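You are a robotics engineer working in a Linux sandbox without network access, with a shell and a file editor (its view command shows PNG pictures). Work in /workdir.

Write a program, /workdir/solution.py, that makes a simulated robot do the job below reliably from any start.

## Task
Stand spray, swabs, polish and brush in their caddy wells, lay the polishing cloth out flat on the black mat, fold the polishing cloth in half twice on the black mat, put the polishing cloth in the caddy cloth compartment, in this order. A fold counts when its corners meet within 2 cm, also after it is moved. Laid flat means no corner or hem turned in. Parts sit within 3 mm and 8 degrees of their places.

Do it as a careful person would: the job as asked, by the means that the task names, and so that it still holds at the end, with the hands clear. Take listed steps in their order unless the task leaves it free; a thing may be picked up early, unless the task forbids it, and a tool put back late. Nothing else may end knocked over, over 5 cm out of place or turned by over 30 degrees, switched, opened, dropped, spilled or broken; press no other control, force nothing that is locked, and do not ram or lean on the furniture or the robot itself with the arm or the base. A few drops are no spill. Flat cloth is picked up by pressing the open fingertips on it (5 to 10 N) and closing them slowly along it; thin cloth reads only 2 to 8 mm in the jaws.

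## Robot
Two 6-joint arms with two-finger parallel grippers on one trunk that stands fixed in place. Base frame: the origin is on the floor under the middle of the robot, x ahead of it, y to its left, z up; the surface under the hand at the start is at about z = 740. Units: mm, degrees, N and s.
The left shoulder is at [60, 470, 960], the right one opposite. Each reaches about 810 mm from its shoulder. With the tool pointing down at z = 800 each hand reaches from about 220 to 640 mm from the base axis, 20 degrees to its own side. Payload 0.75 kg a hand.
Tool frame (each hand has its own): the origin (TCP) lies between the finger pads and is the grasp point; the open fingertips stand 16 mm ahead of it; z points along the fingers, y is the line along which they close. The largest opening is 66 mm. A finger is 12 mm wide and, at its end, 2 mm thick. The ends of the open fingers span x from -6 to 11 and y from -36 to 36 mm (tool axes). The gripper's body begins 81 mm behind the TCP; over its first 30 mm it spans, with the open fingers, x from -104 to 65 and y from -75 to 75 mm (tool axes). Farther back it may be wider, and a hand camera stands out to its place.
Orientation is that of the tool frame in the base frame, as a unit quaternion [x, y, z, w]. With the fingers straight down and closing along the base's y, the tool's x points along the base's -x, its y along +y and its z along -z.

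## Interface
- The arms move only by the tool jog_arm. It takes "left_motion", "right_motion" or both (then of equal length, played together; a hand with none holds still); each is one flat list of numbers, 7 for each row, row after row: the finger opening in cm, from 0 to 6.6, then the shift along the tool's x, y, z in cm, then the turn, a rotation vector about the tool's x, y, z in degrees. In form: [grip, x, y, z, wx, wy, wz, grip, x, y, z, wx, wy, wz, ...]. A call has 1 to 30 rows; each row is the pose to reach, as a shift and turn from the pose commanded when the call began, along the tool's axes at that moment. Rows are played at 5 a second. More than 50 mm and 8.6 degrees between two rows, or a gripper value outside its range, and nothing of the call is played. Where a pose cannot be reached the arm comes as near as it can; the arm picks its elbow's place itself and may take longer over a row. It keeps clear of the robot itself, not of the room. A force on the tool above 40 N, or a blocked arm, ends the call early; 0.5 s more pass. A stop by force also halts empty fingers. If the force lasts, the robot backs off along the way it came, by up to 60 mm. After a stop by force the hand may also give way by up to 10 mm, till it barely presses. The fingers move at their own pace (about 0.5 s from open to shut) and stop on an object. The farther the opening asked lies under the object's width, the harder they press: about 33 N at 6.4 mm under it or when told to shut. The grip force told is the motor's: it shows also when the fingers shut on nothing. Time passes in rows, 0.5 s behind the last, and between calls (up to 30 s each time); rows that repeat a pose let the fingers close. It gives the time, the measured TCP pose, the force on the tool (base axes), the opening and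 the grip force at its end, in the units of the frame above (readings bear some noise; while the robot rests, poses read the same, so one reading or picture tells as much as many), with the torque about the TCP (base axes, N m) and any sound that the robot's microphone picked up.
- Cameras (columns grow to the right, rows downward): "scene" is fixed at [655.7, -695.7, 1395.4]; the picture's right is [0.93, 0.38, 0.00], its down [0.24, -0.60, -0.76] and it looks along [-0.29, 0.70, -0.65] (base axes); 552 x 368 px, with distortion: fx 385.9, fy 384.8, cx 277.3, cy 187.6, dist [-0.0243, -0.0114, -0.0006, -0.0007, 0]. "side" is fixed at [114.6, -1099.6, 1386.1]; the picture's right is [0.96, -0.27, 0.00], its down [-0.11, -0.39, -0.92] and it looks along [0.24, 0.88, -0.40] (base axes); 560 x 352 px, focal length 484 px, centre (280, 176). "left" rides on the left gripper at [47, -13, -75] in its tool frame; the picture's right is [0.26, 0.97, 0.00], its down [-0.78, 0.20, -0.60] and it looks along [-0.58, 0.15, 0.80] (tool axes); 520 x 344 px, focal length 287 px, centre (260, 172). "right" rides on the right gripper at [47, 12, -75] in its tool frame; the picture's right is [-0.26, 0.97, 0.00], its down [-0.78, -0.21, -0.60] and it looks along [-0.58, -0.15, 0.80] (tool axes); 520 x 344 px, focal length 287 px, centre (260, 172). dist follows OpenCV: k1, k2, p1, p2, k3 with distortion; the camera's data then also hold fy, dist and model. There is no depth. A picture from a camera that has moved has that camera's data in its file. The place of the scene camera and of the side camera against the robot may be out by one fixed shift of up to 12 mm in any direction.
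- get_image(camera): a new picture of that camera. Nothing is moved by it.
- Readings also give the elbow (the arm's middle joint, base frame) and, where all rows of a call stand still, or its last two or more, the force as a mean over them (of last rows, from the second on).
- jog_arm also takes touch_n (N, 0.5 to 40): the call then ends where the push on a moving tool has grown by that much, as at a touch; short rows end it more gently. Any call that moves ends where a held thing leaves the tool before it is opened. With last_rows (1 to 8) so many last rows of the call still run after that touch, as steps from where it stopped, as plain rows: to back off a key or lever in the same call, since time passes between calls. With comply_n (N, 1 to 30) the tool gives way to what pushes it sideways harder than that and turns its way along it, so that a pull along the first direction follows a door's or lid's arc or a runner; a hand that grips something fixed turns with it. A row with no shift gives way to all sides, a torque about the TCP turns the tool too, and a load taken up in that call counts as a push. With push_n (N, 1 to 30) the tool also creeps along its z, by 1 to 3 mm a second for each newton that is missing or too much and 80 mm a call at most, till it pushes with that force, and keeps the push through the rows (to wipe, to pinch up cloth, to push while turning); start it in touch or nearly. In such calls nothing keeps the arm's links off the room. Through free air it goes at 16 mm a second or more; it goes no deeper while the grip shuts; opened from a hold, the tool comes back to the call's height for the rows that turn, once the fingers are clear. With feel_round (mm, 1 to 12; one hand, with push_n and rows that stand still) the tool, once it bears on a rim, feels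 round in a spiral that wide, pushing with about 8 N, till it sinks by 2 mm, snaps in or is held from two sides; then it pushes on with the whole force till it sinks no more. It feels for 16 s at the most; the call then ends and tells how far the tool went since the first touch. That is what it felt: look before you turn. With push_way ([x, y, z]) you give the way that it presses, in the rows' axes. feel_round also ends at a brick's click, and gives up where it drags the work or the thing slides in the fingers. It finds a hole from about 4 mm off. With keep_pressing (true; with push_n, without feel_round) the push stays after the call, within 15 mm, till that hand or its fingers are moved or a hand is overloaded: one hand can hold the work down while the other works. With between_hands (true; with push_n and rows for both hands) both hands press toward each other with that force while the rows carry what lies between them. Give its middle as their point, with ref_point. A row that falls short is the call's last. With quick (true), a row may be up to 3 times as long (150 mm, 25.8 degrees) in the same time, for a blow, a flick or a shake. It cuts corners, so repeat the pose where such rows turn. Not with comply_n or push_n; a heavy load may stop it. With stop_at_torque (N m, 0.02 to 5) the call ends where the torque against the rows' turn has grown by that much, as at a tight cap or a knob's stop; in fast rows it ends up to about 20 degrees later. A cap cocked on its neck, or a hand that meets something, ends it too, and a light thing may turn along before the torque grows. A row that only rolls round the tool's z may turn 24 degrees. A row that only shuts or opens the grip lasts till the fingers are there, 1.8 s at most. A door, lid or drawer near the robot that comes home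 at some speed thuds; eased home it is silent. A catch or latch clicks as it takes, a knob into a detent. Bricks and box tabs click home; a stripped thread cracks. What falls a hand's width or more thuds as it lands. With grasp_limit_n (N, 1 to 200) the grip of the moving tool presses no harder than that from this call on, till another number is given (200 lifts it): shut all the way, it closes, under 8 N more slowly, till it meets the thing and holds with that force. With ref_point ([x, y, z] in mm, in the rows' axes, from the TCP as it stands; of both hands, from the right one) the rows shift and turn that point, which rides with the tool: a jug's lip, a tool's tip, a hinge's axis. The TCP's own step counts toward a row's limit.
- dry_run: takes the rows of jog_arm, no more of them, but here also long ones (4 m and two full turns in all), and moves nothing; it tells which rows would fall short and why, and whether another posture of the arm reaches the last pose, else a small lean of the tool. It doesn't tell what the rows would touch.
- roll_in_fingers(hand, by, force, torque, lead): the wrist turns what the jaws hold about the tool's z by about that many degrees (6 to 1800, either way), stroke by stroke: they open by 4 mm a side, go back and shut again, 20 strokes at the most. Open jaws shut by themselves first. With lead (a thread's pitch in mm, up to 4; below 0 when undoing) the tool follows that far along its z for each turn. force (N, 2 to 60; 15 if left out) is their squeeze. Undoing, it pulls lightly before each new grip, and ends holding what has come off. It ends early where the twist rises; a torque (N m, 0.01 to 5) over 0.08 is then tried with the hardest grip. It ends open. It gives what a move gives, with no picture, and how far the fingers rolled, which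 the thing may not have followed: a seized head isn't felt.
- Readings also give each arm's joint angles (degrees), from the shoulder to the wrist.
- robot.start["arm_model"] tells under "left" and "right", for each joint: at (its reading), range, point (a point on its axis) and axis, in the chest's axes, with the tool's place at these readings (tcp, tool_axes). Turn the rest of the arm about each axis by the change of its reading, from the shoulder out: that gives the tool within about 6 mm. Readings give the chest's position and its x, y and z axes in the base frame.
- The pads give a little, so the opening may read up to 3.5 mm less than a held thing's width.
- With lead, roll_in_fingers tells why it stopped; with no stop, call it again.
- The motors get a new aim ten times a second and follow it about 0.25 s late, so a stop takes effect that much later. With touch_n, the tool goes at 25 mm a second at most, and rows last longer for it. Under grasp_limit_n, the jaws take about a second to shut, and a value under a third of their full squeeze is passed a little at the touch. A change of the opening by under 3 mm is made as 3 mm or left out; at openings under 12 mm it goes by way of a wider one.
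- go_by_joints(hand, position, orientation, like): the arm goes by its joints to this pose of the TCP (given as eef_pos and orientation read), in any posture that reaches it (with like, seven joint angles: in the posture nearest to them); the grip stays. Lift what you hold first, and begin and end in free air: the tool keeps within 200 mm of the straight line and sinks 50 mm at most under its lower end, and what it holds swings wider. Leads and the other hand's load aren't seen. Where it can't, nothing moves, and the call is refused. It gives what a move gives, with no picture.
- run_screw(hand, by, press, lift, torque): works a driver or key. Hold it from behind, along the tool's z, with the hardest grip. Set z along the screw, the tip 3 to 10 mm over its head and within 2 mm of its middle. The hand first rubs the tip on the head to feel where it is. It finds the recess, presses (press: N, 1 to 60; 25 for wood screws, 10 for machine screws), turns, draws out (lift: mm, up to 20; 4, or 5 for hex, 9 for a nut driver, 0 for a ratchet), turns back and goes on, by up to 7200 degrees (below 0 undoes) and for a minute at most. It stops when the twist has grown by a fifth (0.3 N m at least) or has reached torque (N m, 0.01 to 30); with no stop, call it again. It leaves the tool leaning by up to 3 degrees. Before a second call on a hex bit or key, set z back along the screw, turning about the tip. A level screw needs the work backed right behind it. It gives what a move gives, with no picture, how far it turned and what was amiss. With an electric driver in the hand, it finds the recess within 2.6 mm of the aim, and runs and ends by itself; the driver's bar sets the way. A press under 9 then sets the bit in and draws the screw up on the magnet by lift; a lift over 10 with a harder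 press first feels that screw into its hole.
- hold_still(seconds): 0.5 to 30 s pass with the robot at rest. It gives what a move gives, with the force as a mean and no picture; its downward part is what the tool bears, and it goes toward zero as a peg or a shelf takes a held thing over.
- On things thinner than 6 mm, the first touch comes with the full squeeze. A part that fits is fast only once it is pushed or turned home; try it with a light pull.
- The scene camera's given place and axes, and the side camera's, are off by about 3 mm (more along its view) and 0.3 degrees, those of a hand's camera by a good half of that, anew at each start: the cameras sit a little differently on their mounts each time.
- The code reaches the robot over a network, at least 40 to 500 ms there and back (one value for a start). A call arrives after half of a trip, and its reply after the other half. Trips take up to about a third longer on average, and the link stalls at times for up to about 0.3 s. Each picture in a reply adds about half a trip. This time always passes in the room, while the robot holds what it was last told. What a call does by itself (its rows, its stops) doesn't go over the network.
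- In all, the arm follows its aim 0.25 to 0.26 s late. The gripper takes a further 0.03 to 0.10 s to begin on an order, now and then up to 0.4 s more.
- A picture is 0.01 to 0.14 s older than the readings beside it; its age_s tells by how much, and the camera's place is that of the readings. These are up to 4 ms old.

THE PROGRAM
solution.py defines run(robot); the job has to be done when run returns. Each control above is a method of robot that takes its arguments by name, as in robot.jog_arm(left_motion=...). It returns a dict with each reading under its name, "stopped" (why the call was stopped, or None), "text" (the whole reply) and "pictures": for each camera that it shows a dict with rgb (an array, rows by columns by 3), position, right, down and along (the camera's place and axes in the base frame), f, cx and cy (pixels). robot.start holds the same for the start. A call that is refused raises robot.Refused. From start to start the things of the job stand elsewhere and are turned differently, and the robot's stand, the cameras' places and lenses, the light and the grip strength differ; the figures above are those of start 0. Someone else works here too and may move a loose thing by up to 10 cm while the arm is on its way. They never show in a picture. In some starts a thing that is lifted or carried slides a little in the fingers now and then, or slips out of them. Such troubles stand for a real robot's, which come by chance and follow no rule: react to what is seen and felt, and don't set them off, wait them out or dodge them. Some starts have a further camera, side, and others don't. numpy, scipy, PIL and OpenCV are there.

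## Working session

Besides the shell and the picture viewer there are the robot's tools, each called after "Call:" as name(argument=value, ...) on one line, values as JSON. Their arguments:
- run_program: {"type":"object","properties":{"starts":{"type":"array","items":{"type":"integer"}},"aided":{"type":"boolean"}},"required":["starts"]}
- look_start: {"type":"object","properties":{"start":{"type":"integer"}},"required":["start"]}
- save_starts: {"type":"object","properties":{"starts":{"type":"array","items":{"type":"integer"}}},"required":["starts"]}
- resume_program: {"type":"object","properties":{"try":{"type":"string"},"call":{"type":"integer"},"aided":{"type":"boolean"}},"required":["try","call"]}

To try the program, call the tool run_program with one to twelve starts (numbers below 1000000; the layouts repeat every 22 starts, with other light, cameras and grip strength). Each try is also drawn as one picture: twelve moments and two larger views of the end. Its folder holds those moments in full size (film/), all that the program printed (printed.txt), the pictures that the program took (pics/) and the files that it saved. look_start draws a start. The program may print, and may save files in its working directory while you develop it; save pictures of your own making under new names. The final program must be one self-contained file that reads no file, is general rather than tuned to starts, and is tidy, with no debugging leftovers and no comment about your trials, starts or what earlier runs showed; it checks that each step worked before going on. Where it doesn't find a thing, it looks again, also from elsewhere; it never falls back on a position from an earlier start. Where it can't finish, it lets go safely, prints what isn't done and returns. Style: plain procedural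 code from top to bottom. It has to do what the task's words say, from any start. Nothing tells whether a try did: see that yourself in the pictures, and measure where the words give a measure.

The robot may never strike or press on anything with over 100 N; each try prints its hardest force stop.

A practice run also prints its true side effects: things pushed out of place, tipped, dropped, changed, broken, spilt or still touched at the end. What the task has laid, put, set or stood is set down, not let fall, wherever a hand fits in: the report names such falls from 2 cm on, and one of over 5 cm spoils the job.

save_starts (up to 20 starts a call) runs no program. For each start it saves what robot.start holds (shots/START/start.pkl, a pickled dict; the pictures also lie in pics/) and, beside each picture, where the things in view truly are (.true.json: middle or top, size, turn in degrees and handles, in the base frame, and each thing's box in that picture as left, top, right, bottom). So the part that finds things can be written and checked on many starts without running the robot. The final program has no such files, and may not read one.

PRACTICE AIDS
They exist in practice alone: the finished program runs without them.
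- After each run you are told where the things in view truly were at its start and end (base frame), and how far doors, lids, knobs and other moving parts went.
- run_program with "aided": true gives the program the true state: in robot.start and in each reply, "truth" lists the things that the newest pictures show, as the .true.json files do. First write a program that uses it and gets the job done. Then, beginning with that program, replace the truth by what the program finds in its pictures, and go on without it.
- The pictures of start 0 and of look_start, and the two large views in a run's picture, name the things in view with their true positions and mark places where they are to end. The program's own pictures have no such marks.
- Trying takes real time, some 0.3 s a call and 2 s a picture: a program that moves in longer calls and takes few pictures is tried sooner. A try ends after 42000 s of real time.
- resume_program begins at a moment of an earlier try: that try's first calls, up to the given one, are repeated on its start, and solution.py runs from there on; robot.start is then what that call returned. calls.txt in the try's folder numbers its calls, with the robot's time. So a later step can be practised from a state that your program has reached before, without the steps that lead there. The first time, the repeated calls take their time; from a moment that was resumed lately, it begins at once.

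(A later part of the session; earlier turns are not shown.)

View /workdir/view/a.png

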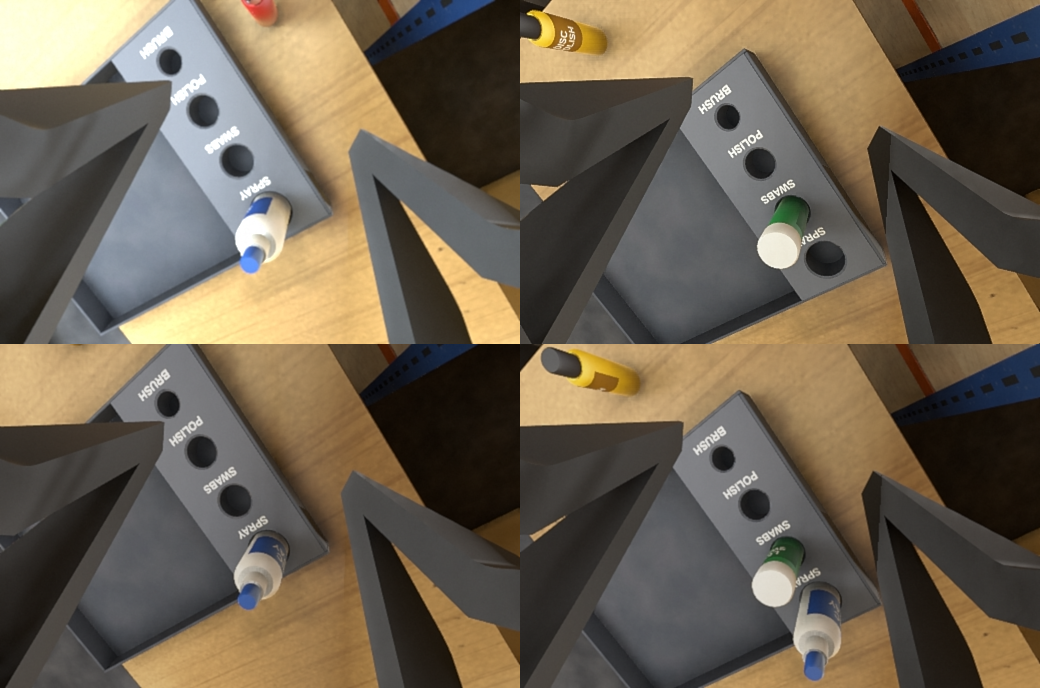

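```bash
cd /workdir && wc -l src/*.py dev/e15.py dev/common.py && cat src/a_core.py
```

```text
  590 src/a_core.py
  368 src/b_bottles.py
  230 src/c_hands.py
  137 src/c_see.py
  338 src/d_cloth.py
  110 dev/e15.py
   24 dev/common.py
 1797 total
"""Stands four bottles in their caddy wells, then spreads, folds and stows the polishing cloth.

Lengths are in mm and angles in radians unless a name says otherwise. Poses are true poses in the
base frame: the arms' joint offsets are estimated from the edges of the mat and the caddy.
"""
from itertools import permutations, product
from types import SimpleNamespace

import cv2
import numpy as np
from scipy.ndimage import gaussian_filter1d, map_coordinates, maximum_filter1d
from scipy.spatial.transform import Rotation

HANDS = ("left", "right")
UP = np.array([0.0, 0.0, 1.0])
TABLE = 740.0
OPEN = 66.0
TIP = 16.0
SHOULDER = {"left": np.array([60.0, 470.0, 960.0]), "right": np.array([60.0, -470.0, 960.0])}
UPPER_ARM = np.array([59.55, 0.0, 300.0])
FOREARM = 300.0
WRIST_TO_TCP = 200.0
REACH = 588.0
TRUNK_FRONT, TRUNK_SIDE, TRUNK_TOP = 226.0, 300.0, 1045.0
HAND_CAMERA = {"left": (np.array([47.0, -13.0, -75.0]), np.array([-0.577, 0.154, 0.802])),
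               "right": (np.array([47.0, 13.0, -75.0]), np.array([-0.577, -0.154, 0.802]))}

MAT_HALF = np.array([235.0, 198.0])
CADDY_HALF = np.array([102.0, 142.0])
CADDY_TOP = TABLE + 26.0
CADDY_FLOOR = TABLE + 4.0
COMPARTMENT = np.array([0.0, -40.0])
# x, y and radius of each well in the caddy's frame
WELLS = {"spray": (73.5, 99.4, 16.35), "swabs": (23.5, 99.4, 13.45),
         "polish": (-24.3, 99.4, 12.5), "brush": (-69.15, 99.4, 9.5)}

# Layout of the estimated state: per hand six joint offsets and the camera's turn and shift,
# the scene camera's turn and shift, and x, y and yaw of the mat and of the caddy.
SLOT = {"left": slice(0, 12), "right": slice(12, 24), "scene": slice(24, 30),
        "mat": slice(30, 33), "caddy": slice(33, 36)}
HAND_SIGMA = np.r_[[0.017] * 3, [0.045] * 3, [0.003] * 3, [1.5] * 3]
STATE_SIGMA = np.r_[HAND_SIGMA, HAND_SIGMA, [0.006] * 3, [7.0] * 3, [15.0, 15.0, 0.04] * 2]
JOINT_PLAY = 0.002

S = SimpleNamespace()


class Unfinished(Exception):
    """A step could not be done."""


# ---------------------------------------------------------------- geometry

def rot(vector):
    return Rotation.from_rotvec(vector).as_matrix()


def rotvec(matrix):
    return Rotation.from_matrix(matrix).as_rotvec()


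def rz(a):
    return np.array([[np.cos(a), -np.sin(a), 0], [np.sin(a), np.cos(a), 0], [0, 0, 1]])


def ry(a):
    return np.array([[np.cos(a), 0, np.sin(a)], [0, 1, 0], [-np.sin(a), 0, np.cos(a)]])


def norm(v):
    return np.linalg.norm(v, axis=-1)


def unit(v):
    return v / (norm(v)[..., None] + 1e-9)


def heading(v):
    return np.arctan2(v[1], v[0])


def direction(a):
    return np.array([np.cos(a), np.sin(a)])


def wrap(a):
    return (a + np.pi) % (2 * np.pi) - np.pi


def ramp(value, low, high):
    return np.clip((value - low) / (high - low), 0, 1)


def at(xy, z):
    xy = np.asarray(xy, float)[..., :2]
    return np.concatenate([xy, np.broadcast_to(z, xy.shape[:-1])[..., None]], -1)


def from_frame(frame, xy):
    return np.asarray(xy, float) @ rz(frame[2])[:2, :2].T + frame[:2]


def to_frame(frame, xy):
    return (np.asarray(xy, float)[..., :2] - frame[:2]) @ rz(frame[2])[:2, :2]


def frame(body):
    return S.x[SLOT[body]]


def tool_axes(yaw, lean=0.0):
    """Fingers down, leaning towards the heading yaw and closing level, across that heading."""
    return rz(yaw) @ ry(np.pi - lean)


def leaning(hand, point, yaw, lean):
    """Fingers closing across the heading yaw, then leaning away from the shoulder."""
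    outward = heading(point - SHOULDER[hand])
    return rot(lean * np.array([np.sin(outward), -np.cos(outward), 0])) @ tool_axes(yaw)


def forward(hand, q):
    upper = rz(q[0]) @ ry(q[1])
    lower = upper @ ry(q[2])
    axes = lower @ rz(q[3]) @ ry(q[4]) @ rz(q[5])
    return SHOULDER[hand] + upper @ UPPER_ARM + FOREARM * lower[:, 2] + WRIST_TO_TCP * axes[:, 2], axes


def inverse(hand, p, axes):
    wrist = p - WRIST_TO_TCP * axes[:, 2] - SHOULDER[hand]
    a, b, d = norm(UPPER_ARM), FOREARM, norm(wrist)
    slope = np.arctan2(norm(wrist[:2]), wrist[2])
    upper = slope - np.arccos(np.clip((a * a + d * d - b * b) / (2 * a * d), -1, 1))
    lower = slope + np.arccos(np.clip((b * b + d * d - a * a) / (2 * b * d), -1, 1))
    shoulder = upper - np.arctan2(UPPER_ARM[0], UPPER_ARM[2])
    rest = (rz(heading(wrist)) @ ry(lower)).T @ axes
    roll = wrap(2 * heading(rest[:, 2])) / 2
    rest = rz(-roll) @ rest
    return np.array([heading(wrist), shoulder, lower - shoulder, roll,
                     np.arctan2(rest[0, 2], rest[2, 2]), np.arctan2(rest[1, 0], rest[1, 1])])


def reachable(hand, p, axes):
    """The pose lies well inside the arm's range and away from the stretched wrist."""
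    if not 190 < norm(p - WRIST_TO_TCP * axes[:, 2] - SHOULDER[hand]) < REACH:
        return False
    q = np.degrees(inverse(hand, p, axes))
    p, axes = as_read(hand, p, axes)
    x, y, z = p - WRIST_TO_TCP * axes[:, 2]
    at_trunk = x < TRUNK_FRONT and abs(y) < TRUNK_SIDE and z < TRUNK_TOP
    return not at_trunk and q[1] < 66 and 10 < q[4] < 118 and abs(q[3]) < 70 and abs(q[5]) < 160


def offset_pose(hand, q, offsets, p, axes):
    """Carries a pose that rides on the hand along with a change of the joint angles q."""
    (p0, axes0), (p1, axes1) = forward(hand, q), forward(hand, q + offsets)
    turn = axes1 @ axes0.T
    return p1 + turn @ (p - p0), turn @ axes


# ---------------------------------------------------------------- moving the arms

def joints(hand):
    q = np.radians(S.reading[hand + "_joint angles"])[[0, 1, 3, 4, 5, 6]]
    return q * [-1, 1, 1, -1, 1, -1] if hand == "left" else q


def pose(hand):
    """Where the tool truly is."""
    axes = Rotation.from_quat(S.reading[hand + "_orientation"]).as_matrix()
    return offset_pose(hand, joints(hand), S.x[SLOT[hand]][:6], np.array(S.reading[hand + "_eef_pos"]), axes)


def as_read(hand, p, axes):
    return offset_pose(hand, inverse(hand, p, axes), -S.x[SLOT[hand]][:6], p, axes)


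def aim(hand):
    """The true pose that the present command stands for."""
    p, axes = S.command[hand]
    return offset_pose(hand, inverse(hand, p, axes), S.x[SLOT[hand]][:6], p, axes)


def rebase(hand, gain=1.0, turn_gain=0.0):
    """Takes a share of the tool's lag behind its command into the following moves."""
    p, axes = S.command[hand]
    read_axes = Rotation.from_quat(S.reading[hand + "_orientation"]).as_matrix()
    S.command[hand] = (p + gain * (np.array(S.reading[hand + "_eef_pos"]) - p),
                       rot(turn_gain * rotvec(read_axes @ axes.T)) @ axes)


def grip_width(hand):
    return S.reading[hand + "_grip_width"]


def play(rows, **options):
    """Plays rows of (position, axes, opening) for each hand; returns why it stopped, or None."""
    for first in range(0, max(map(len, rows.values())), 30):
        motions, last = {}, {}
        for hand, poses in rows.items():
            p0, axes0 = S.command[hand]
            motion = []
            for p, axes, opening in poses[first:first + 30]:
                p, axes = as_read(hand, p, axes)
                motion += [opening / 10, *(axes0.T @ (p - p0) / 10), *np.degrees(rotvec(axes0.T @ axes))]
                last[hand] = (p, axes), opening
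            motions[hand + "_motion"] = [float(v) for v in motion]
        S.reading = S.robot.jog_arm(**motions, **options)
        for hand in rows:
            S.command[hand], S.opening[hand] = last[hand]
            if S.reading["stopped"]:
                rebase(hand, 1.0, 1.0)
        if S.reading["stopped"]:
            return S.reading["stopped"]
    return None


def move(paths, speed=200.0, openings=None, **options):
    """Moves one or both hands in step along straight lines through lists of (position, axes)."""
    rows = {hand: [] for hand in paths}
    now = {hand: aim(hand) for hand in paths}
    for goals in zip(*paths.values()):
        goals = dict(zip(paths, goals))
        turns = {hand: rotvec(goals[hand][1] @ now[hand][1].T) for hand in paths}
        count = max(max(norm(goals[hand][0] - now[hand][0]) / (speed / 5), norm(turns[hand]) / 0.125)
                    for hand in paths)
        for hand, (p, axes) in now.items():
            opening = float((openings or {}).get(hand, S.opening[hand]))
            for s in np.linspace(0, 1, int(count) + 2)[1:]:
                rows[hand].append((p + s * (goals[hand][0] - p), rot(s * turns[hand]) @ axes, opening))
        now = goals
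    return play(rows, **options)


def go(hand, p, axes=None, speed=200.0, opening=None, **options):
    axes = aim(hand)[1] if axes is None else axes
    openings = None if opening is None else {hand: opening}
    return move({hand: [(np.asarray(p, float), axes)]}, speed, openings, **options)


def settle(goals, tolerance=1.5, tries=4):
    """Works off the joints' friction until each hand is at its (position, axes)."""
    for _ in range(tries):
        if all(norm(pose(hand)[0] - goal[0]) < tolerance for hand, goal in goals.items()):
            break
        for hand in goals:
            rebase(hand, 0.85, 0.5)
        move({hand: [goal] for hand, goal in goals.items()})


def set_grip(hand, opening, rows=3, **options):
    play({hand: [(*aim(hand), opening)] * rows}, **options)


def travel(hand, p, axes, clear, speed=200.0, opening=None):
    """Goes to a pose by way of the height clear."""
    p0, axes0 = aim(hand)
    path = [(at(p0, clear), axes0)] if p0[2] < clear - 5 else []
    path += [(at(p, clear), axes)] if p[2] < clear - 5 else []
    stopped = move({hand: path + [(p, axes)]}, speed, None if opening is None else {hand: opening})
    if not stopped:
        rebase(hand, 0.4, 0.3)
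    return stopped


def park(*hands):
    """Takes the empty hands back to their own sides, high above the table, and opens them."""
    paths = {}
    for hand in hands:
        p, axes = aim(hand)
        side = np.sign(SHOULDER[hand][1])
        inward = at(unit(SHOULDER[hand][:2] - p[:2]), 0) * 25 * (norm(SHOULDER[hand][:2] - p[:2]) > 500)
        paths[hand] = [(at(p + inward, max(p[2], TABLE + 160)), axes),
                       (np.array([330.0, side * 340, TABLE + 290]), tool_axes(-side * 0.45))]
    move(paths, openings={hand: OPEN for hand in hands})


# ---------------------------------------------------------------- cameras

def finger_free(hand, opening, shape):
    """The pixels of a hand camera that its fingers do not cover."""
    a = np.array([263 - 1.45 * opening, 107 - 0.36 * opening])
    b = np.array([263 + 1.40 * opening, 107 + 0.35 * opening])
    shut = OPEN - opening
    fingers = [[a + [8, -8], [0, np.interp(opening, [40, 66], [104, 84])], [0, 344],
                [56 + 2.9 * shut, 344], a + [9, 30]],
               [b + [0, -9], [520, 208 - 0.27 * shut], [520, 344], [371 - 1.9 * shut, 344], b + [-19, 20]]]
    free = np.ones(shape, np.float32)
    for outline in fingers:
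        cv2.fillPoly(free, [np.round(outline).astype(np.int32)], 0)
    return free if hand == "left" else np.ascontiguousarray(free[:, ::-1])


def make_view(name, picture):
    rgb = (picture["rgb"] * S.balance[name]).astype(np.float32)
    mean = rgb.mean(2) + 10
    view = SimpleNamespace(
        name=name, raw=picture["rgb"], rgb=rgb, light=mean, colourful=(rgb.max(2) - rgb.min(2)) / mean,
        warm=(rgb[..., 0] - rgb[..., 2]) / mean, free=np.ones(mean.shape, np.float32),
        f=np.array([picture["f"], picture.get("fy", picture["f"])]),
        centre=np.array([picture["cx"], picture["cy"]]) - 0.5, dist=picture.get("dist", np.zeros(5)),
        given=(np.array(picture["position"], float), Rotation.from_matrix(
            np.array([picture["right"], picture["down"], picture["along"]]).T).as_matrix()))
    if name in HANDS:
        view.q = joints(name)
        view.free = finger_free(name, grip_width(name), mean.shape)
    view.p, view.axes = camera_pose(view, S.x)
    return view


def camera_pose(view, x, play_in_joints=0.0):
    own = x[SLOT[view.name]]
    p, axes = view.given
    p, axes = p + axes @ own[-3:], axes @ rot(own[-6:-3])
    return offset_pose(view.name, view.q, own[:6] + play_in_joints, p, axes) if view.name in HANDS else (p, axes)


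def project(view, points, camera=None):
    p, axes = camera or (view.p, view.axes)
    local = (points - p) @ axes
    depth = np.maximum(local[..., 2], 1.0)
    x, y = local[..., 0] / depth, local[..., 1] / depth
    k1, k2, p1, p2, k3 = view.dist
    r = np.minimum(x * x + y * y, 1.5)
    radial = 1 + r * (k1 + r * (k2 + r * k3))
    return np.stack([x * radial + 2 * p1 * x * y + p2 * (r + 2 * x * x),
                     y * radial + p1 * (r + 2 * y * y) + 2 * p2 * x * y], -1) * view.f + view.centre


def sample(image, pixels, order=1):
    return map_coordinates(image, [pixels[..., 1], pixels[..., 0]], order=order, mode="constant")


def table_grid(centre, half, step):
    xs, ys = (np.arange(c - h, c + h + step / 2, step) for c, h in zip(centre, half))
    return np.stack(np.meshgrid(xs, ys, indexing="ij"), -1)


def view_pose(hand, target, distance, yaw=None, row=0.0):
    """The steepest reachable pose whose camera sees the target from this distance.

    row turns the line of sight from the picture's middle towards its top (radians).
    """
    place, along = HAND_CAMERA[hand]
    sight = place + distance * unit(along + row * np.array([0.78, 1.3 * -along[1], 0.6]))
    yaw = heading(target - SHOULDER[hand]) if yaw is None else yaw
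    for lean in np.radians(np.arange(-24, 40, 4)):
        axes = leaning(hand, target, yaw, lean)
        if reachable(hand, target - axes @ sight, axes):
            return target - axes @ sight, axes
    return None


# ---------------------------------------------------------------- mat, caddy and self-calibration

def outline(half, step):
    """Points on a rectangle's sides, with their outward normals."""
    points, normals = [], []
    for normal in np.array([[1.0, 0], [-1, 0], [0, 1], [0, -1]]):
        length = half @ np.abs(normal[::-1])
        for s in np.linspace(6 - length, length - 6, int(2 * length / step)):
            points.append(normal * half + s * normal[::-1])
            normals.append(normal)
    return np.array(points), np.array(normals)


def landmarks(view):
    """Edge points of mat, caddy and wells: rows of x, y, normal, z and kind (0 mat, 1 caddy, 2 well)."""
    points, normals = outline(MAT_HALF + 0.3, 10)
    rows = [np.c_[points, normals, np.full(len(points), TABLE), np.zeros(len(points))]]
    points, normals = outline(CADDY_HALF - 0.4, 7)
    wall_seen = ((to_frame(frame("caddy"), view.p) - points) * normals).sum(1) > 0
    rows.append(np.c_[points, normals, np.where(wall_seen, TABLE, CADDY_TOP), np.ones(len(points))])
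    normals = direction(np.arange(24) * np.pi / 12).T
    for name, (x, y, radius) in WELLS.items():
        if name not in S.filled:
            rows.append(np.c_[[x, y] + radius * normals, normals, np.full(24, CADDY_TOP), np.full(24, 2)])
    return np.vstack(rows if S.caddy_known else rows[:1])


def landmark_points(marks, x, shift=0.0):
    xy = marks[:, :2] + shift
    return at(np.where(marks[:, 5:] == 0, from_frame(x[SLOT["mat"]], xy), from_frame(x[SLOT["caddy"]], xy)),
              marks[:, 4])


def landmark_pixels(view, marks, x, camera):
    """The landmarks' pixels and their outward normals in the picture."""
    pixels = project(view, landmark_points(marks, x), camera)
    along = project(view, landmark_points(marks, x, marks[:, [3, 2]] * [-1, 1]), camera) - pixels
    return pixels, unit(along[:, ::-1] * [-1, 1])


def strongest_step(profiles, allowed, offsets, least):
    """Sub-pixel place of the best rising step in each profile (sampled at half pixels)."""
    rise = np.where(allowed, profiles[:, 8:-4] - profiles[:, 4:-8], 0)
    offsets = offsets[6:-6]
    peak = (rise >= np.roll(rise, 1, 1)) & (rise >= np.roll(rise, -1, 1))
    score = peak * np.minimum(rise, 3 * least + 0.2 * rise) * (1 - 0.5 * (offsets / offsets[-1]) ** 2)
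    best = score[:, 1:-1].argmax(1) + 1
    rows = np.arange(len(rise))
    a, b, c = rise[rows, best - 1], rise[rows, best], rise[rows, best + 1]
    found = (score[rows, best] > least) & (a > 0) & (c > 0)
    return found, offsets[best] + 0.5 * np.clip((a - c) / (2 * (a - 2 * b + c) - 1e-6), -0.5, 0.5)


def measure_landmarks(view, marks, x, camera, span):
    """Searches across each edge; returns which could be seen, which were found, and where."""
    pixels, normals = landmark_pixels(view, marks, x, camera)
    offsets = np.arange(-span - 3, span + 3.1, 0.5)
    lines = pixels[:, None] + normals[:, None] * offsets[:, None]
    kind = marks[:, 5:]
    red, light = sample(view.rgb[..., 0], lines), sample(view.light, lines)
    profiles = np.where(kind == 0, red, np.where(kind == 1, red - sample(view.rgb[..., 2], lines), 2 * light))
    free, grey = sample(view.free, lines) > 0.99, sample(view.colourful, lines) < 0.35
    outside = np.where(kind == 2, grey[:, 12:] & (light[:, 12:] < 190), sample(view.warm, lines)[:, 10:-2] > 0.15)
    found, shift = strongest_step(profiles, free[:, :-12] & free[:, 12:] & grey[:, :-12] & outside, offsets, 15)
    return free.all(1), found, pixels + normals * shift[:, None], normals


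def jacobian(function, x, steps):
    base = function(x)
    return base, np.array([(function(x + step) - base) / step.sum() for step in np.diag(steps)]).T


def robust_fit(residual, x, prior, covariance, noise, outlier, rounds=3):
    """Gauss-Newton fit with a Gaussian prior; returns the estimate and its covariance."""
    information = np.linalg.inv(covariance)
    steps = 0.01 * np.sqrt(np.diag(covariance))
    for _ in range(rounds):
        r, slope = jacobian(residual, x, steps)
        weighted = slope.T / (1 + (r / outlier) ** 2) / noise ** 2
        hessian = weighted @ slope + information
        x = x - np.linalg.solve(hessian, weighted @ r + information @ (x - prior))
    return x, np.linalg.inv(hessian)


def coarse_turn(view, marks):
    """The turn of a hand camera that best lays the landmarks on the picture's edges."""
    pixels, normals = landmark_pixels(view, marks, S.x, None)
    near = (np.abs(pixels - view.centre) < view.centre + 60).all(1) & (marks[:, 5] < 2)
    points, normals = landmark_points(marks, S.x)[near][::2], normals[near][::2]
    pivot = forward(view.name, view.q)[0]
    steps = np.radians(np.arange(-9, 9.1, 1.0))
    turns = np.stack(np.meshgrid(steps, steps, steps), -1).reshape(-1, 3)
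    pixels = project(view, (points - pivot) @ rot(turns) + pivot)
    colour = cv2.GaussianBlur(np.clip(view.warm, 0.1, 0.4) / 0.3, (0, 0), 2)
    grey = cv2.GaussianBlur((view.colourful < 0.3).astype(np.float32), (0, 0), 2)
    inner, outer = pixels - 3 * normals, pixels + 3 * normals
    fit = (sample(colour, outer, 0) - sample(colour, inner, 0)) * sample(grey, inner, 0) - 0.1
    score = (fit * sample(view.free, inner, 0) * sample(view.free, outer, 0)).sum(1) - 10 * norm(turns)
    turn = rot(turns[score.argmax()])
    return pivot + turn @ (view.p - pivot), turn @ view.axes


def calibrate(view):
    """Refines the state and the view's pose from the edges in it; notes which share of them fits."""
    marks = landmarks(view)
    size = len(S.x)
    prior = np.r_[S.x, np.zeros(6)]
    covariance = np.diag(np.r_[np.zeros(size), np.full(6, JOINT_PLAY ** 2)])
    covariance[:size, :size] = S.covariance
    camera, spans = (view.p, view.axes), (7, 4, 2.5)
    if view.name not in S.calibrated:
        camera, spans = coarse_turn(view, marks) if view.name in HANDS else camera, (12, 7, 4, 2.5)
    x = prior
    for span in spans:
        seen, found, pixels, normals = measure_landmarks(view, marks, x, camera, span)

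        def residual(v):
            predicted = project(view, landmark_points(marks[found], v), camera_pose(view, v, v[size:]))
            return ((predicted - pixels[found]) * normals[found]).sum(1)

        if span == 12:
            x, _ = robust_fit(residual, x, prior, covariance, 4.0, 100.0, 2)
        x, fitted = robust_fit(residual, x, prior, covariance, span / 3, span / 5)
        camera = camera_pose(view, x, x[size:])
    good = found.copy()
    good[found] = np.abs(residual(x)) < 1.0
    view.hits = [int((good & (marks[:, 5] == kind)).sum()) for kind in range(3)]
    view.expected = [int((seen & (marks[:, 5] == kind)).sum()) for kind in range(3)]
    view.surprise = (x - prior) @ np.linalg.solve(covariance, x - prior)
    view.fits = good.sum() >= max(15, 0.3 * seen.sum()) and view.surprise < 60
    if not view.fits and sum(view.expected) > 20: dbg("cal", view.name, view.hits, view.expected, view.surprise, view.fits)
    if view.fits:
        S.x, S.covariance = x[:size], fitted[:size, :size]
        view.p, view.axes = camera
        S.calibrated.add(view.name)
        if not S.caddy_known:
            balance_white(view)
    return view


def balance_white(view):
    """Takes the mat's grey as the camera's neutral colour."""
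    pixels = project(view, at(from_frame(frame("mat"), table_grid((0, 0), MAT_HALF - 15, 10)), TABLE))
    pixels = pixels[(sample(view.free, pixels) > 0.99) & (sample(view.colourful, pixels) < 0.35)]
    if len(pixels) > 50:
        grey = np.array([np.median(sample(view.rgb[..., k], pixels)) for k in range(3)])
        S.balance[view.name] = S.balance[view.name] * grey.mean() / grey


def snap(name):
    return make_view(name, S.robot.get_image(camera=name)["pictures"][name])


def look(name):
    return calibrate(snap(name))


def search_body(views, body):
    """Finds the mat or the caddy as a grey rectangle in coloured surroundings; returns pose and score."""
    step = 4.0
    grid = table_grid((500, 50), (480, 640), step)
    half, z = (MAT_HALF, TABLE) if body == "mat" else (CADDY_HALF, CADDY_TOP - 10)
    total = sum(sample(view.free * np.clip((view.colourful - 0.3) / 0.1, -1, 1), project(view, at(grid, z)))
                for view in views)
    colour = np.clip(total, -1, 1).astype(np.float32)
    offsets = table_grid((0, 0), [step * int(norm(half) / step + 8)] * 2, step)
    best = (-np.inf, None)
    for yaw in np.radians(np.arange(-30, 31, 2)):
        beyond = (np.abs(to_frame(np.array([0, 0, yaw]), offsets)) - half).max(-1)
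        kernel = 1.0 * ((beyond > 0) & (beyond < 16)) - 1.0 * ((beyond < 0) & (beyond > -16)) - 0.05 * (beyond < 0)
        score = cv2.filter2D(colour, -1, (kernel / np.abs(kernel).sum()).astype(np.float32),
                             borderType=cv2.BORDER_CONSTANT)
        i, j = np.unravel_index(score.argmax(), score.shape)
        if score[i, j] > best[0]:
            best = (score[i, j], np.r_[grid[i, j], yaw])
    return best[1], best[0]


def loosen(body, place, yaw):
    """Widens the uncertainty of a body that may have moved."""
    S.covariance[SLOT[body], SLOT[body]] += np.diag(np.array([place, place, yaw]) ** 2)


def snap_at(hand, target, distance, yaw=None, row=0.0):
    """Takes a hand's camera to where it sees the target, or a place nearer to its shoulder."""
    inward = at(unit(SHOULDER[hand][:2] - target[:2]), 0)
    for shift in (0, 40, -40, 80, -80, 120, 160, 200, 260):
        goal = view_pose(hand, target + shift * inward, distance, yaw, row)
        if goal:
            travel(hand, *goal, clear=TABLE + 170)
            break
    return snap(hand)


def find_mat():
    """Finds the mat, and calibrates the cameras on its corners."""
    views = [snap("scene")]
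    for attempt in range(2):
        S.x[SLOT["mat"]] = search_body(views, "mat")[0]
        if calibrate(views[0]).fits:
            break
        views = [snap("scene")] + [snap_at(hand, at((450, SHOULDER[hand][1] / 5), TABLE), 420) for hand in HANDS]
        park(*HANDS)
    for hand in HANDS:
        side = np.sign(SHOULDER[hand][1])
        for xy, distance, turn in (((-170, 150), 330, 0.0), ((130, 150), 400, 0.5), ((-170, 150), 260, -0.7)):
            target = at(from_frame(frame("mat"), np.multiply(xy, [1, side])), TABLE)
            calibrate(snap_at(hand, target, distance, heading(target - SHOULDER[hand]) + side * turn))
        park(hand)
        if hand not in S.calibrated:
            raise Unfinished("the black mat was not found")


def find_caddy():
    """Finds the caddy beside the mat from three places above it."""
    S.caddy_known = False
    for distance in (380, 440):
        views = [snap_at("left", at(from_frame(frame("mat"), xy), TABLE), distance, row=row)
                 for xy, row in (((-60, 260), 0.1), ((60, 350), 0.25), ((-40, 430), 0.1))]
        S.x[SLOT["caddy"]], score = search_body(views, "caddy")
        S.covariance[SLOT["caddy"]] = S.covariance[:, SLOT["caddy"]] = 0
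        loosen("caddy", 8, 0.04)
        S.caddy_known = True
        dbg("caddy", frame("caddy"), score, truth("disc") and truth("disc")["centre"])
        if sum(calibrate(view).hits[1] for view in views) > 50:
            return
        S.caddy_known = False
    raise Unfinished("the caddy was not found")


def begin(robot):
    S.robot, S.reading = robot, robot.start
    S.x, S.covariance = np.zeros(len(STATE_SIGMA)), np.diag(STATE_SIGMA ** 2)
    S.command = {hand: pose(hand) for hand in HANDS}
    S.opening = {hand: OPEN for hand in HANDS}
    S.balance = {name: np.ones(3) for name in (*HANDS, "scene")}
    S.calibrated, S.filled, S.bottles, S.caddy_known = set(), set(), {}, False
```

```bash
cd /workdir && cat src/c_hands.py
```

```text
# ---------------------------------------------------------------- handling cloth
# A grip is the place of the fingertips on the table with the tool's yaw and lean: (xy, yaw, lean).

# balls that enclose a hand: middle in the tool's frame, and radius
HAND_BALLS = np.array([(-80, 0, -112, 30), (0, -40, -95, 34), (0, 40, -95, 34), (45, 0, -85, 20),
                       (0, 0, -150, 45), (0, 0, -200, 45), (0, 0, -40, 26)], float)
PLATFORM_FRONT, PLATFORM_TOP = 173.0, 848.0
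SIGN = {"left": 1, "right": -1}


def hand_gap(first, second):
    """The free room between two hands at these poses."""
    a, b = (p + HAND_BALLS[:, :3] @ axes.T for p, axes in (first, second))
    return (norm(a[:, None] - b) - HAND_BALLS[:, 3] - HAND_BALLS[:, 3:]).min()


def tip_pose(grip, height=0.0):
    """The tool pose whose lowest fingertip edge is this high over the grip's place."""
    xy, yaw, lean = grip
    axes = tool_axes(yaw, lean)
    return at(xy, TABLE + height) - TIP * axes[:, 2] - np.interp(lean, [-0.15, 0.15], [-6, 9]) * axes[:, 0], axes


def clear_of_room(p, axes, lowest=CADDY_TOP):
    """The hand's body keeps off the robot's platform and the caddy, and elsewhere well above lowest."""
    middles, radii = p + HAND_BALLS[:-1, :3] @ axes.T, HAND_BALLS[:-1, 3:]
    over_caddy = (np.abs(to_frame(frame("caddy"), middles)) < CADDY_HALF + radii).all(1)
    x, _, z = (middles - radii).T
    return (z > np.where(x < PLATFORM_FRONT, PLATFORM_TOP, np.where(over_caddy, CADDY_TOP, lowest) + 12)).all()


def grip_options(hand, xy, yaws, turn=0.0, end=None):
    """The grips at a place that the hand reaches and can then turn on its way to end, each with a cost."""
    outward = heading(xy - SHOULDER[hand][:2])
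    later = outward if end is None else heading(end - SHOULDER[hand][:2])
    options = []
    for yaw in outward + wrap(np.asarray(yaws) - outward):
        twist = max(abs(yaw - outward), abs(yaw + turn - later))
        for lean in np.radians(np.arange(-28, 41, 4)) if twist < 2.4 else []:
            poses = [tip_pose((xy, yaw, lean), height) for height in (0, 50)]
            if all(reachable(hand, *goal) for goal in poses) and clear_of_room(*poses[0]):
                options.append((abs(lean) + lean ** 2 + 0.05 * twist ** 2, (xy, yaw, lean)))
    return sorted(options, key=lambda option: option[0])


def best_grips(options, room=17.0):
    """The cheapest grips of one or two hands that leave this room between them, or None."""
    for choice in sorted(product(*options.values()), key=lambda choice: sum(cost for cost, _ in choice)):
        grips = {hand: grip for hand, (_, grip) in zip(options, choice)}
        poses = [tip_pose(grip) for grip in grips.values()]
        read = [as_read(hand, *goal) for hand, goal in zip(grips, poses)]
        if len(grips) == 1 or min(hand_gap(*poses), hand_gap(*read)) > room:
            return grips
    return None


def tipped(axes, way, angle):
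    """Tips the fingers towards the heading way."""
    return rot(angle * np.array([np.sin(way), -np.cos(way), 0])) @ axes


def air_pose(hand, grip, height, way=None, roll=0.0):
    """Holds the fingertips over a grip's place, tipped towards the heading way by roll, or as reach demands."""
    p, axes = tip_pose(grip, height)
    tip, outward = p + TIP * axes[:, 2], heading(p - SHOULDER[hand])
    way = outward if way is None else way
    limits = -0.6, max(0.6, roll + 0.1)
    tips = (tipped(tipped(axes, way, np.clip(angle, *limits)), outward, abs(angle - np.clip(angle, *limits)))
            for angle in sorted(np.arange(-1.48, 1.5, 0.04), key=lambda angle: abs(angle - roll)))
    poses = ((tip - TIP * option[:, 2], option) for option in tips)
    return next((goal for goal in poses if reachable(hand, *goal) and (height > 60 or clear_of_room(*goal, TABLE))), (p, axes))


def shifted(grips, shift):
    return {hand: (xy + shift, yaw, lean) for hand, (xy, yaw, lean) in grips.items()}


def between(first, last, share):
    """Grips part of the way from first to last; the line between two hands turns rather than shortens."""
    middles = [np.mean([grip[0] for grip in grips.values()], 0) for grips in (first, last)]
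    grips = {}
    for hand in first:
        a, b = first[hand][0] - middles[0], last[hand][0] - middles[1]
        arm = direction(heading(a) + share * wrap(heading(b) - heading(a))) * (norm(a) + share * (norm(b) - norm(a)))
        grips[hand] = (middles[0] + share * (middles[1] - middles[0]) + arm,
                       *(u + share * (v - u) for u, v in zip(first[hand][1:], last[hand][1:])))
    return grips


def lower(goals, slope=UP):
    """Takes the hands down a slope to their (position, axes) while working off the sideways error."""
    drop = max(pose(hand)[0][2] - goal[0][2] for hand, goal in goals.items())
    for height in np.linspace(drop, 0, int(max(drop, 0) / 7) + 2)[1:]:
        for hand in goals:
            rebase(hand, 0.7, 0.4)
        move({hand: [(p + height * slope, axes)] for hand, (p, axes) in goals.items()}, 45 * norm(slope))


def press(hand, force):
    """Presses the fingertips down; they stay pressed until the hand is moved."""
    play({hand: [(*aim(hand), S.opening[hand])] * 10}, push_n=force,
         push_way=[float(v) for v in -S.command[hand][1][2]])


def work_fingers(hands, opening, force, anchor=np.zeros(3)):
    """Slowly takes the pressing fingertips to an opening; the finger on the side of anchor stays where it is."""
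    for _ in range(3):
        count = int(max(abs(grip_width(hand) - opening) for hand in hands) / 4.5) + 2
        rows = {hand: [(aim(hand)[0] + anchor * (grip_width(hand) - width) / 2, aim(hand)[1], width)
                       for width in [*np.linspace(grip_width(hand), opening, count)[1:], opening]] for hand in hands}
        if not play(rows, **({"push_n": force} if force else {})):
            break


def hover(cloth, grips, opening, radius):
    """Brings the fingertips over their places, after a look at the outline within a radius of each.

    Returns the poses just above the cloth, or None if it is no longer there.
    """
    move({hand: [air_pose(hand, grip, 170), air_pose(hand, grip, 115)] for hand, grip in grips.items()},
         openings={hand: opening for hand in grips})
    shifts = {hand: sight_shift(look(hand), cloth, grip[0], radius) for hand, grip in grips.items()}
    dbg("shifts", shifts)
    if any(shift is None for shift in shifts.values()):
        return None
    goals = {hand: tip_pose((xy + shifts[hand], yaw, lean), 6) for hand, (xy, yaw, lean) in grips.items()}
    move({hand: [(p + 35 * UP, axes)] for hand, (p, axes) in goals.items()})
    return goals


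def touch_down(goals, force):
    lower(goals)
    for hand in goals if force else []:
        press(hand, force)
    dbg("pressed", {hand: (pose(hand)[0] - goals[hand][0], S.opening[hand] and snap(hand) and "") for hand in goals})


def rise(goals, height, speed=40.0):
    """Lifts pressing hands off the table, to this height above their (position, axes)."""
    move({hand: [(aim(hand)[0] + height * UP, aim(hand)[1])] for hand in goals}, speed)
    for hand in goals:
        rebase(hand, 0.8, 0.3)
    move({hand: [(p + height * UP, axes)] for hand, (p, axes) in goals.items()}, speed)


def pinch(cloth, grips, opening, radius, force=7.0, thickest=5.0, anchor=np.zeros(3), doubled=()):
    """Presses the open fingertips on the cloth and closes them along it; tells whether every hand holds it.

    The hands in doubled have to hold two layers.
    """
    def holds():
        return all((3.0 if hand in doubled else 0.7) < grip_width(hand) < thickest for hand in grips)

    goals = hover(cloth, grips, opening, radius)
    if not goals:
        return False
    touch_down(goals, force)
    work_fingers(grips, 0.0, force, anchor)
    goals = {hand: (p + anchor * opening / 2, axes) for hand, (p, axes) in goals.items()}
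    if max(map(grip_width, grips)) > thickest:
        dbg("thick", [grip_width(hand) for hand in grips])
        play({hand: [(*aim(hand), 0.0)] * 10 for hand in grips})
    dbg("shut", [grip_width(hand) for hand in grips])
    if not holds():
        work_fingers(grips, opening + 6, force)
    rise(goals, 28)
    dbg("pinched", [grip_width(hand) for hand in grips])
    return all(0.7 < grip_width(hand) < thickest for hand in grips)


def slide(goals, ways):
    """Slides the pressing fingertips along level ways until they have truly got to their (position, axes)."""
    for _ in range(6):
        gaps = {hand: max((p - pose(hand)[0]) @ ways[hand], 0) for hand, (p, _) in goals.items()}
        if max(gaps.values()) < 1.2:
            break
        move({hand: [(aim(hand)[0] + gap * ways[hand], aim(hand)[1])] for hand, gap in gaps.items()}, 15)


def carry(stations, way, speed):
    """Takes the holding hands through stations of (grips, height, roll towards the heading way)."""
    move({hand: [air_pose(hand, grips[hand], height, way, roll) for grips, height, roll in stations]
          for hand in stations[0][0]}, speed)
    for hand in stations[0][0]:
        rebase(hand, 0.5, 0.3)


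def drag_lay(grips, ends, way, path):
    """Lifts pinched cloth till it hangs, and lays it out behind the hands as they come back against the heading way.

    The path holds their distances from the ends, their heights and their rolls.
    """
    reach, top, _ = path[0]
    above = shifted(ends, min(reach, 210) * direction(way))
    carry([(grips, top / 2, 0), (grips, top, 0)], way, 90)
    carry([(between(grips, above, share), top, 0) for share in (0.25, 0.5, 0.75, 1)], way, 90)
    for index, (distance, height, roll) in enumerate(path):
        distance = next((d for d in range(distance, distance - 60, -10) if all(
            reachable(hand, *air_pose(hand, grip, height, way)) for hand, grip in shifted(ends, d * direction(way)).items())), distance)
        carry([(shifted(ends, distance * direction(way)), height, roll)], way, 80)
        if index == 0:
            S.reading = S.robot.hold_still(seconds=1)
        if index in (0, len(path) - 1): dbg("hang" if index == 0 else "lay", [grip_width(hand) for hand in grips], mism(way))


def let_go(ends, way, height=7.0, roll=0.35):
    """Lowers the pinched cloth, opens the fingers and draws them back."""
    goals = {hand: air_pose(hand, grip, height, way, roll) for hand, grip in ends.items()}
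    lower(goals)
    work_fingers(ends, 24.0, 0)
    backs = {hand: 30 * axes[:, 2] * reachable(hand, p - 20 * axes[:, 2], axes) for hand, (p, axes) in goals.items()}
    move({hand: [(at(p - backs[hand], p[2] + 42), axes)] for hand, (p, axes) in goals.items()}, 60)


def smooth_out(ends, inward):
    """Sets a pinched hem down and spreads it out.

    The fingertips land moving towards the heading inward, so that the hem stays behind instead of turning under.
    """
    inward = at(direction(inward), 0)
    goals = {hand: tip_pose(grip, 5.0) for hand, grip in shifted(ends, 14 * inward[:2]).items()}
    lower(goals, UP - 14 / 22 * inward)
    work_fingers(ends, 16.0, 0)
    for hand in ends:
        press(hand, 6.0)
    dbg("down", mism())
    work_fingers(ends, 56.0, 6.0)
    rise(goals, 50, 80)
```

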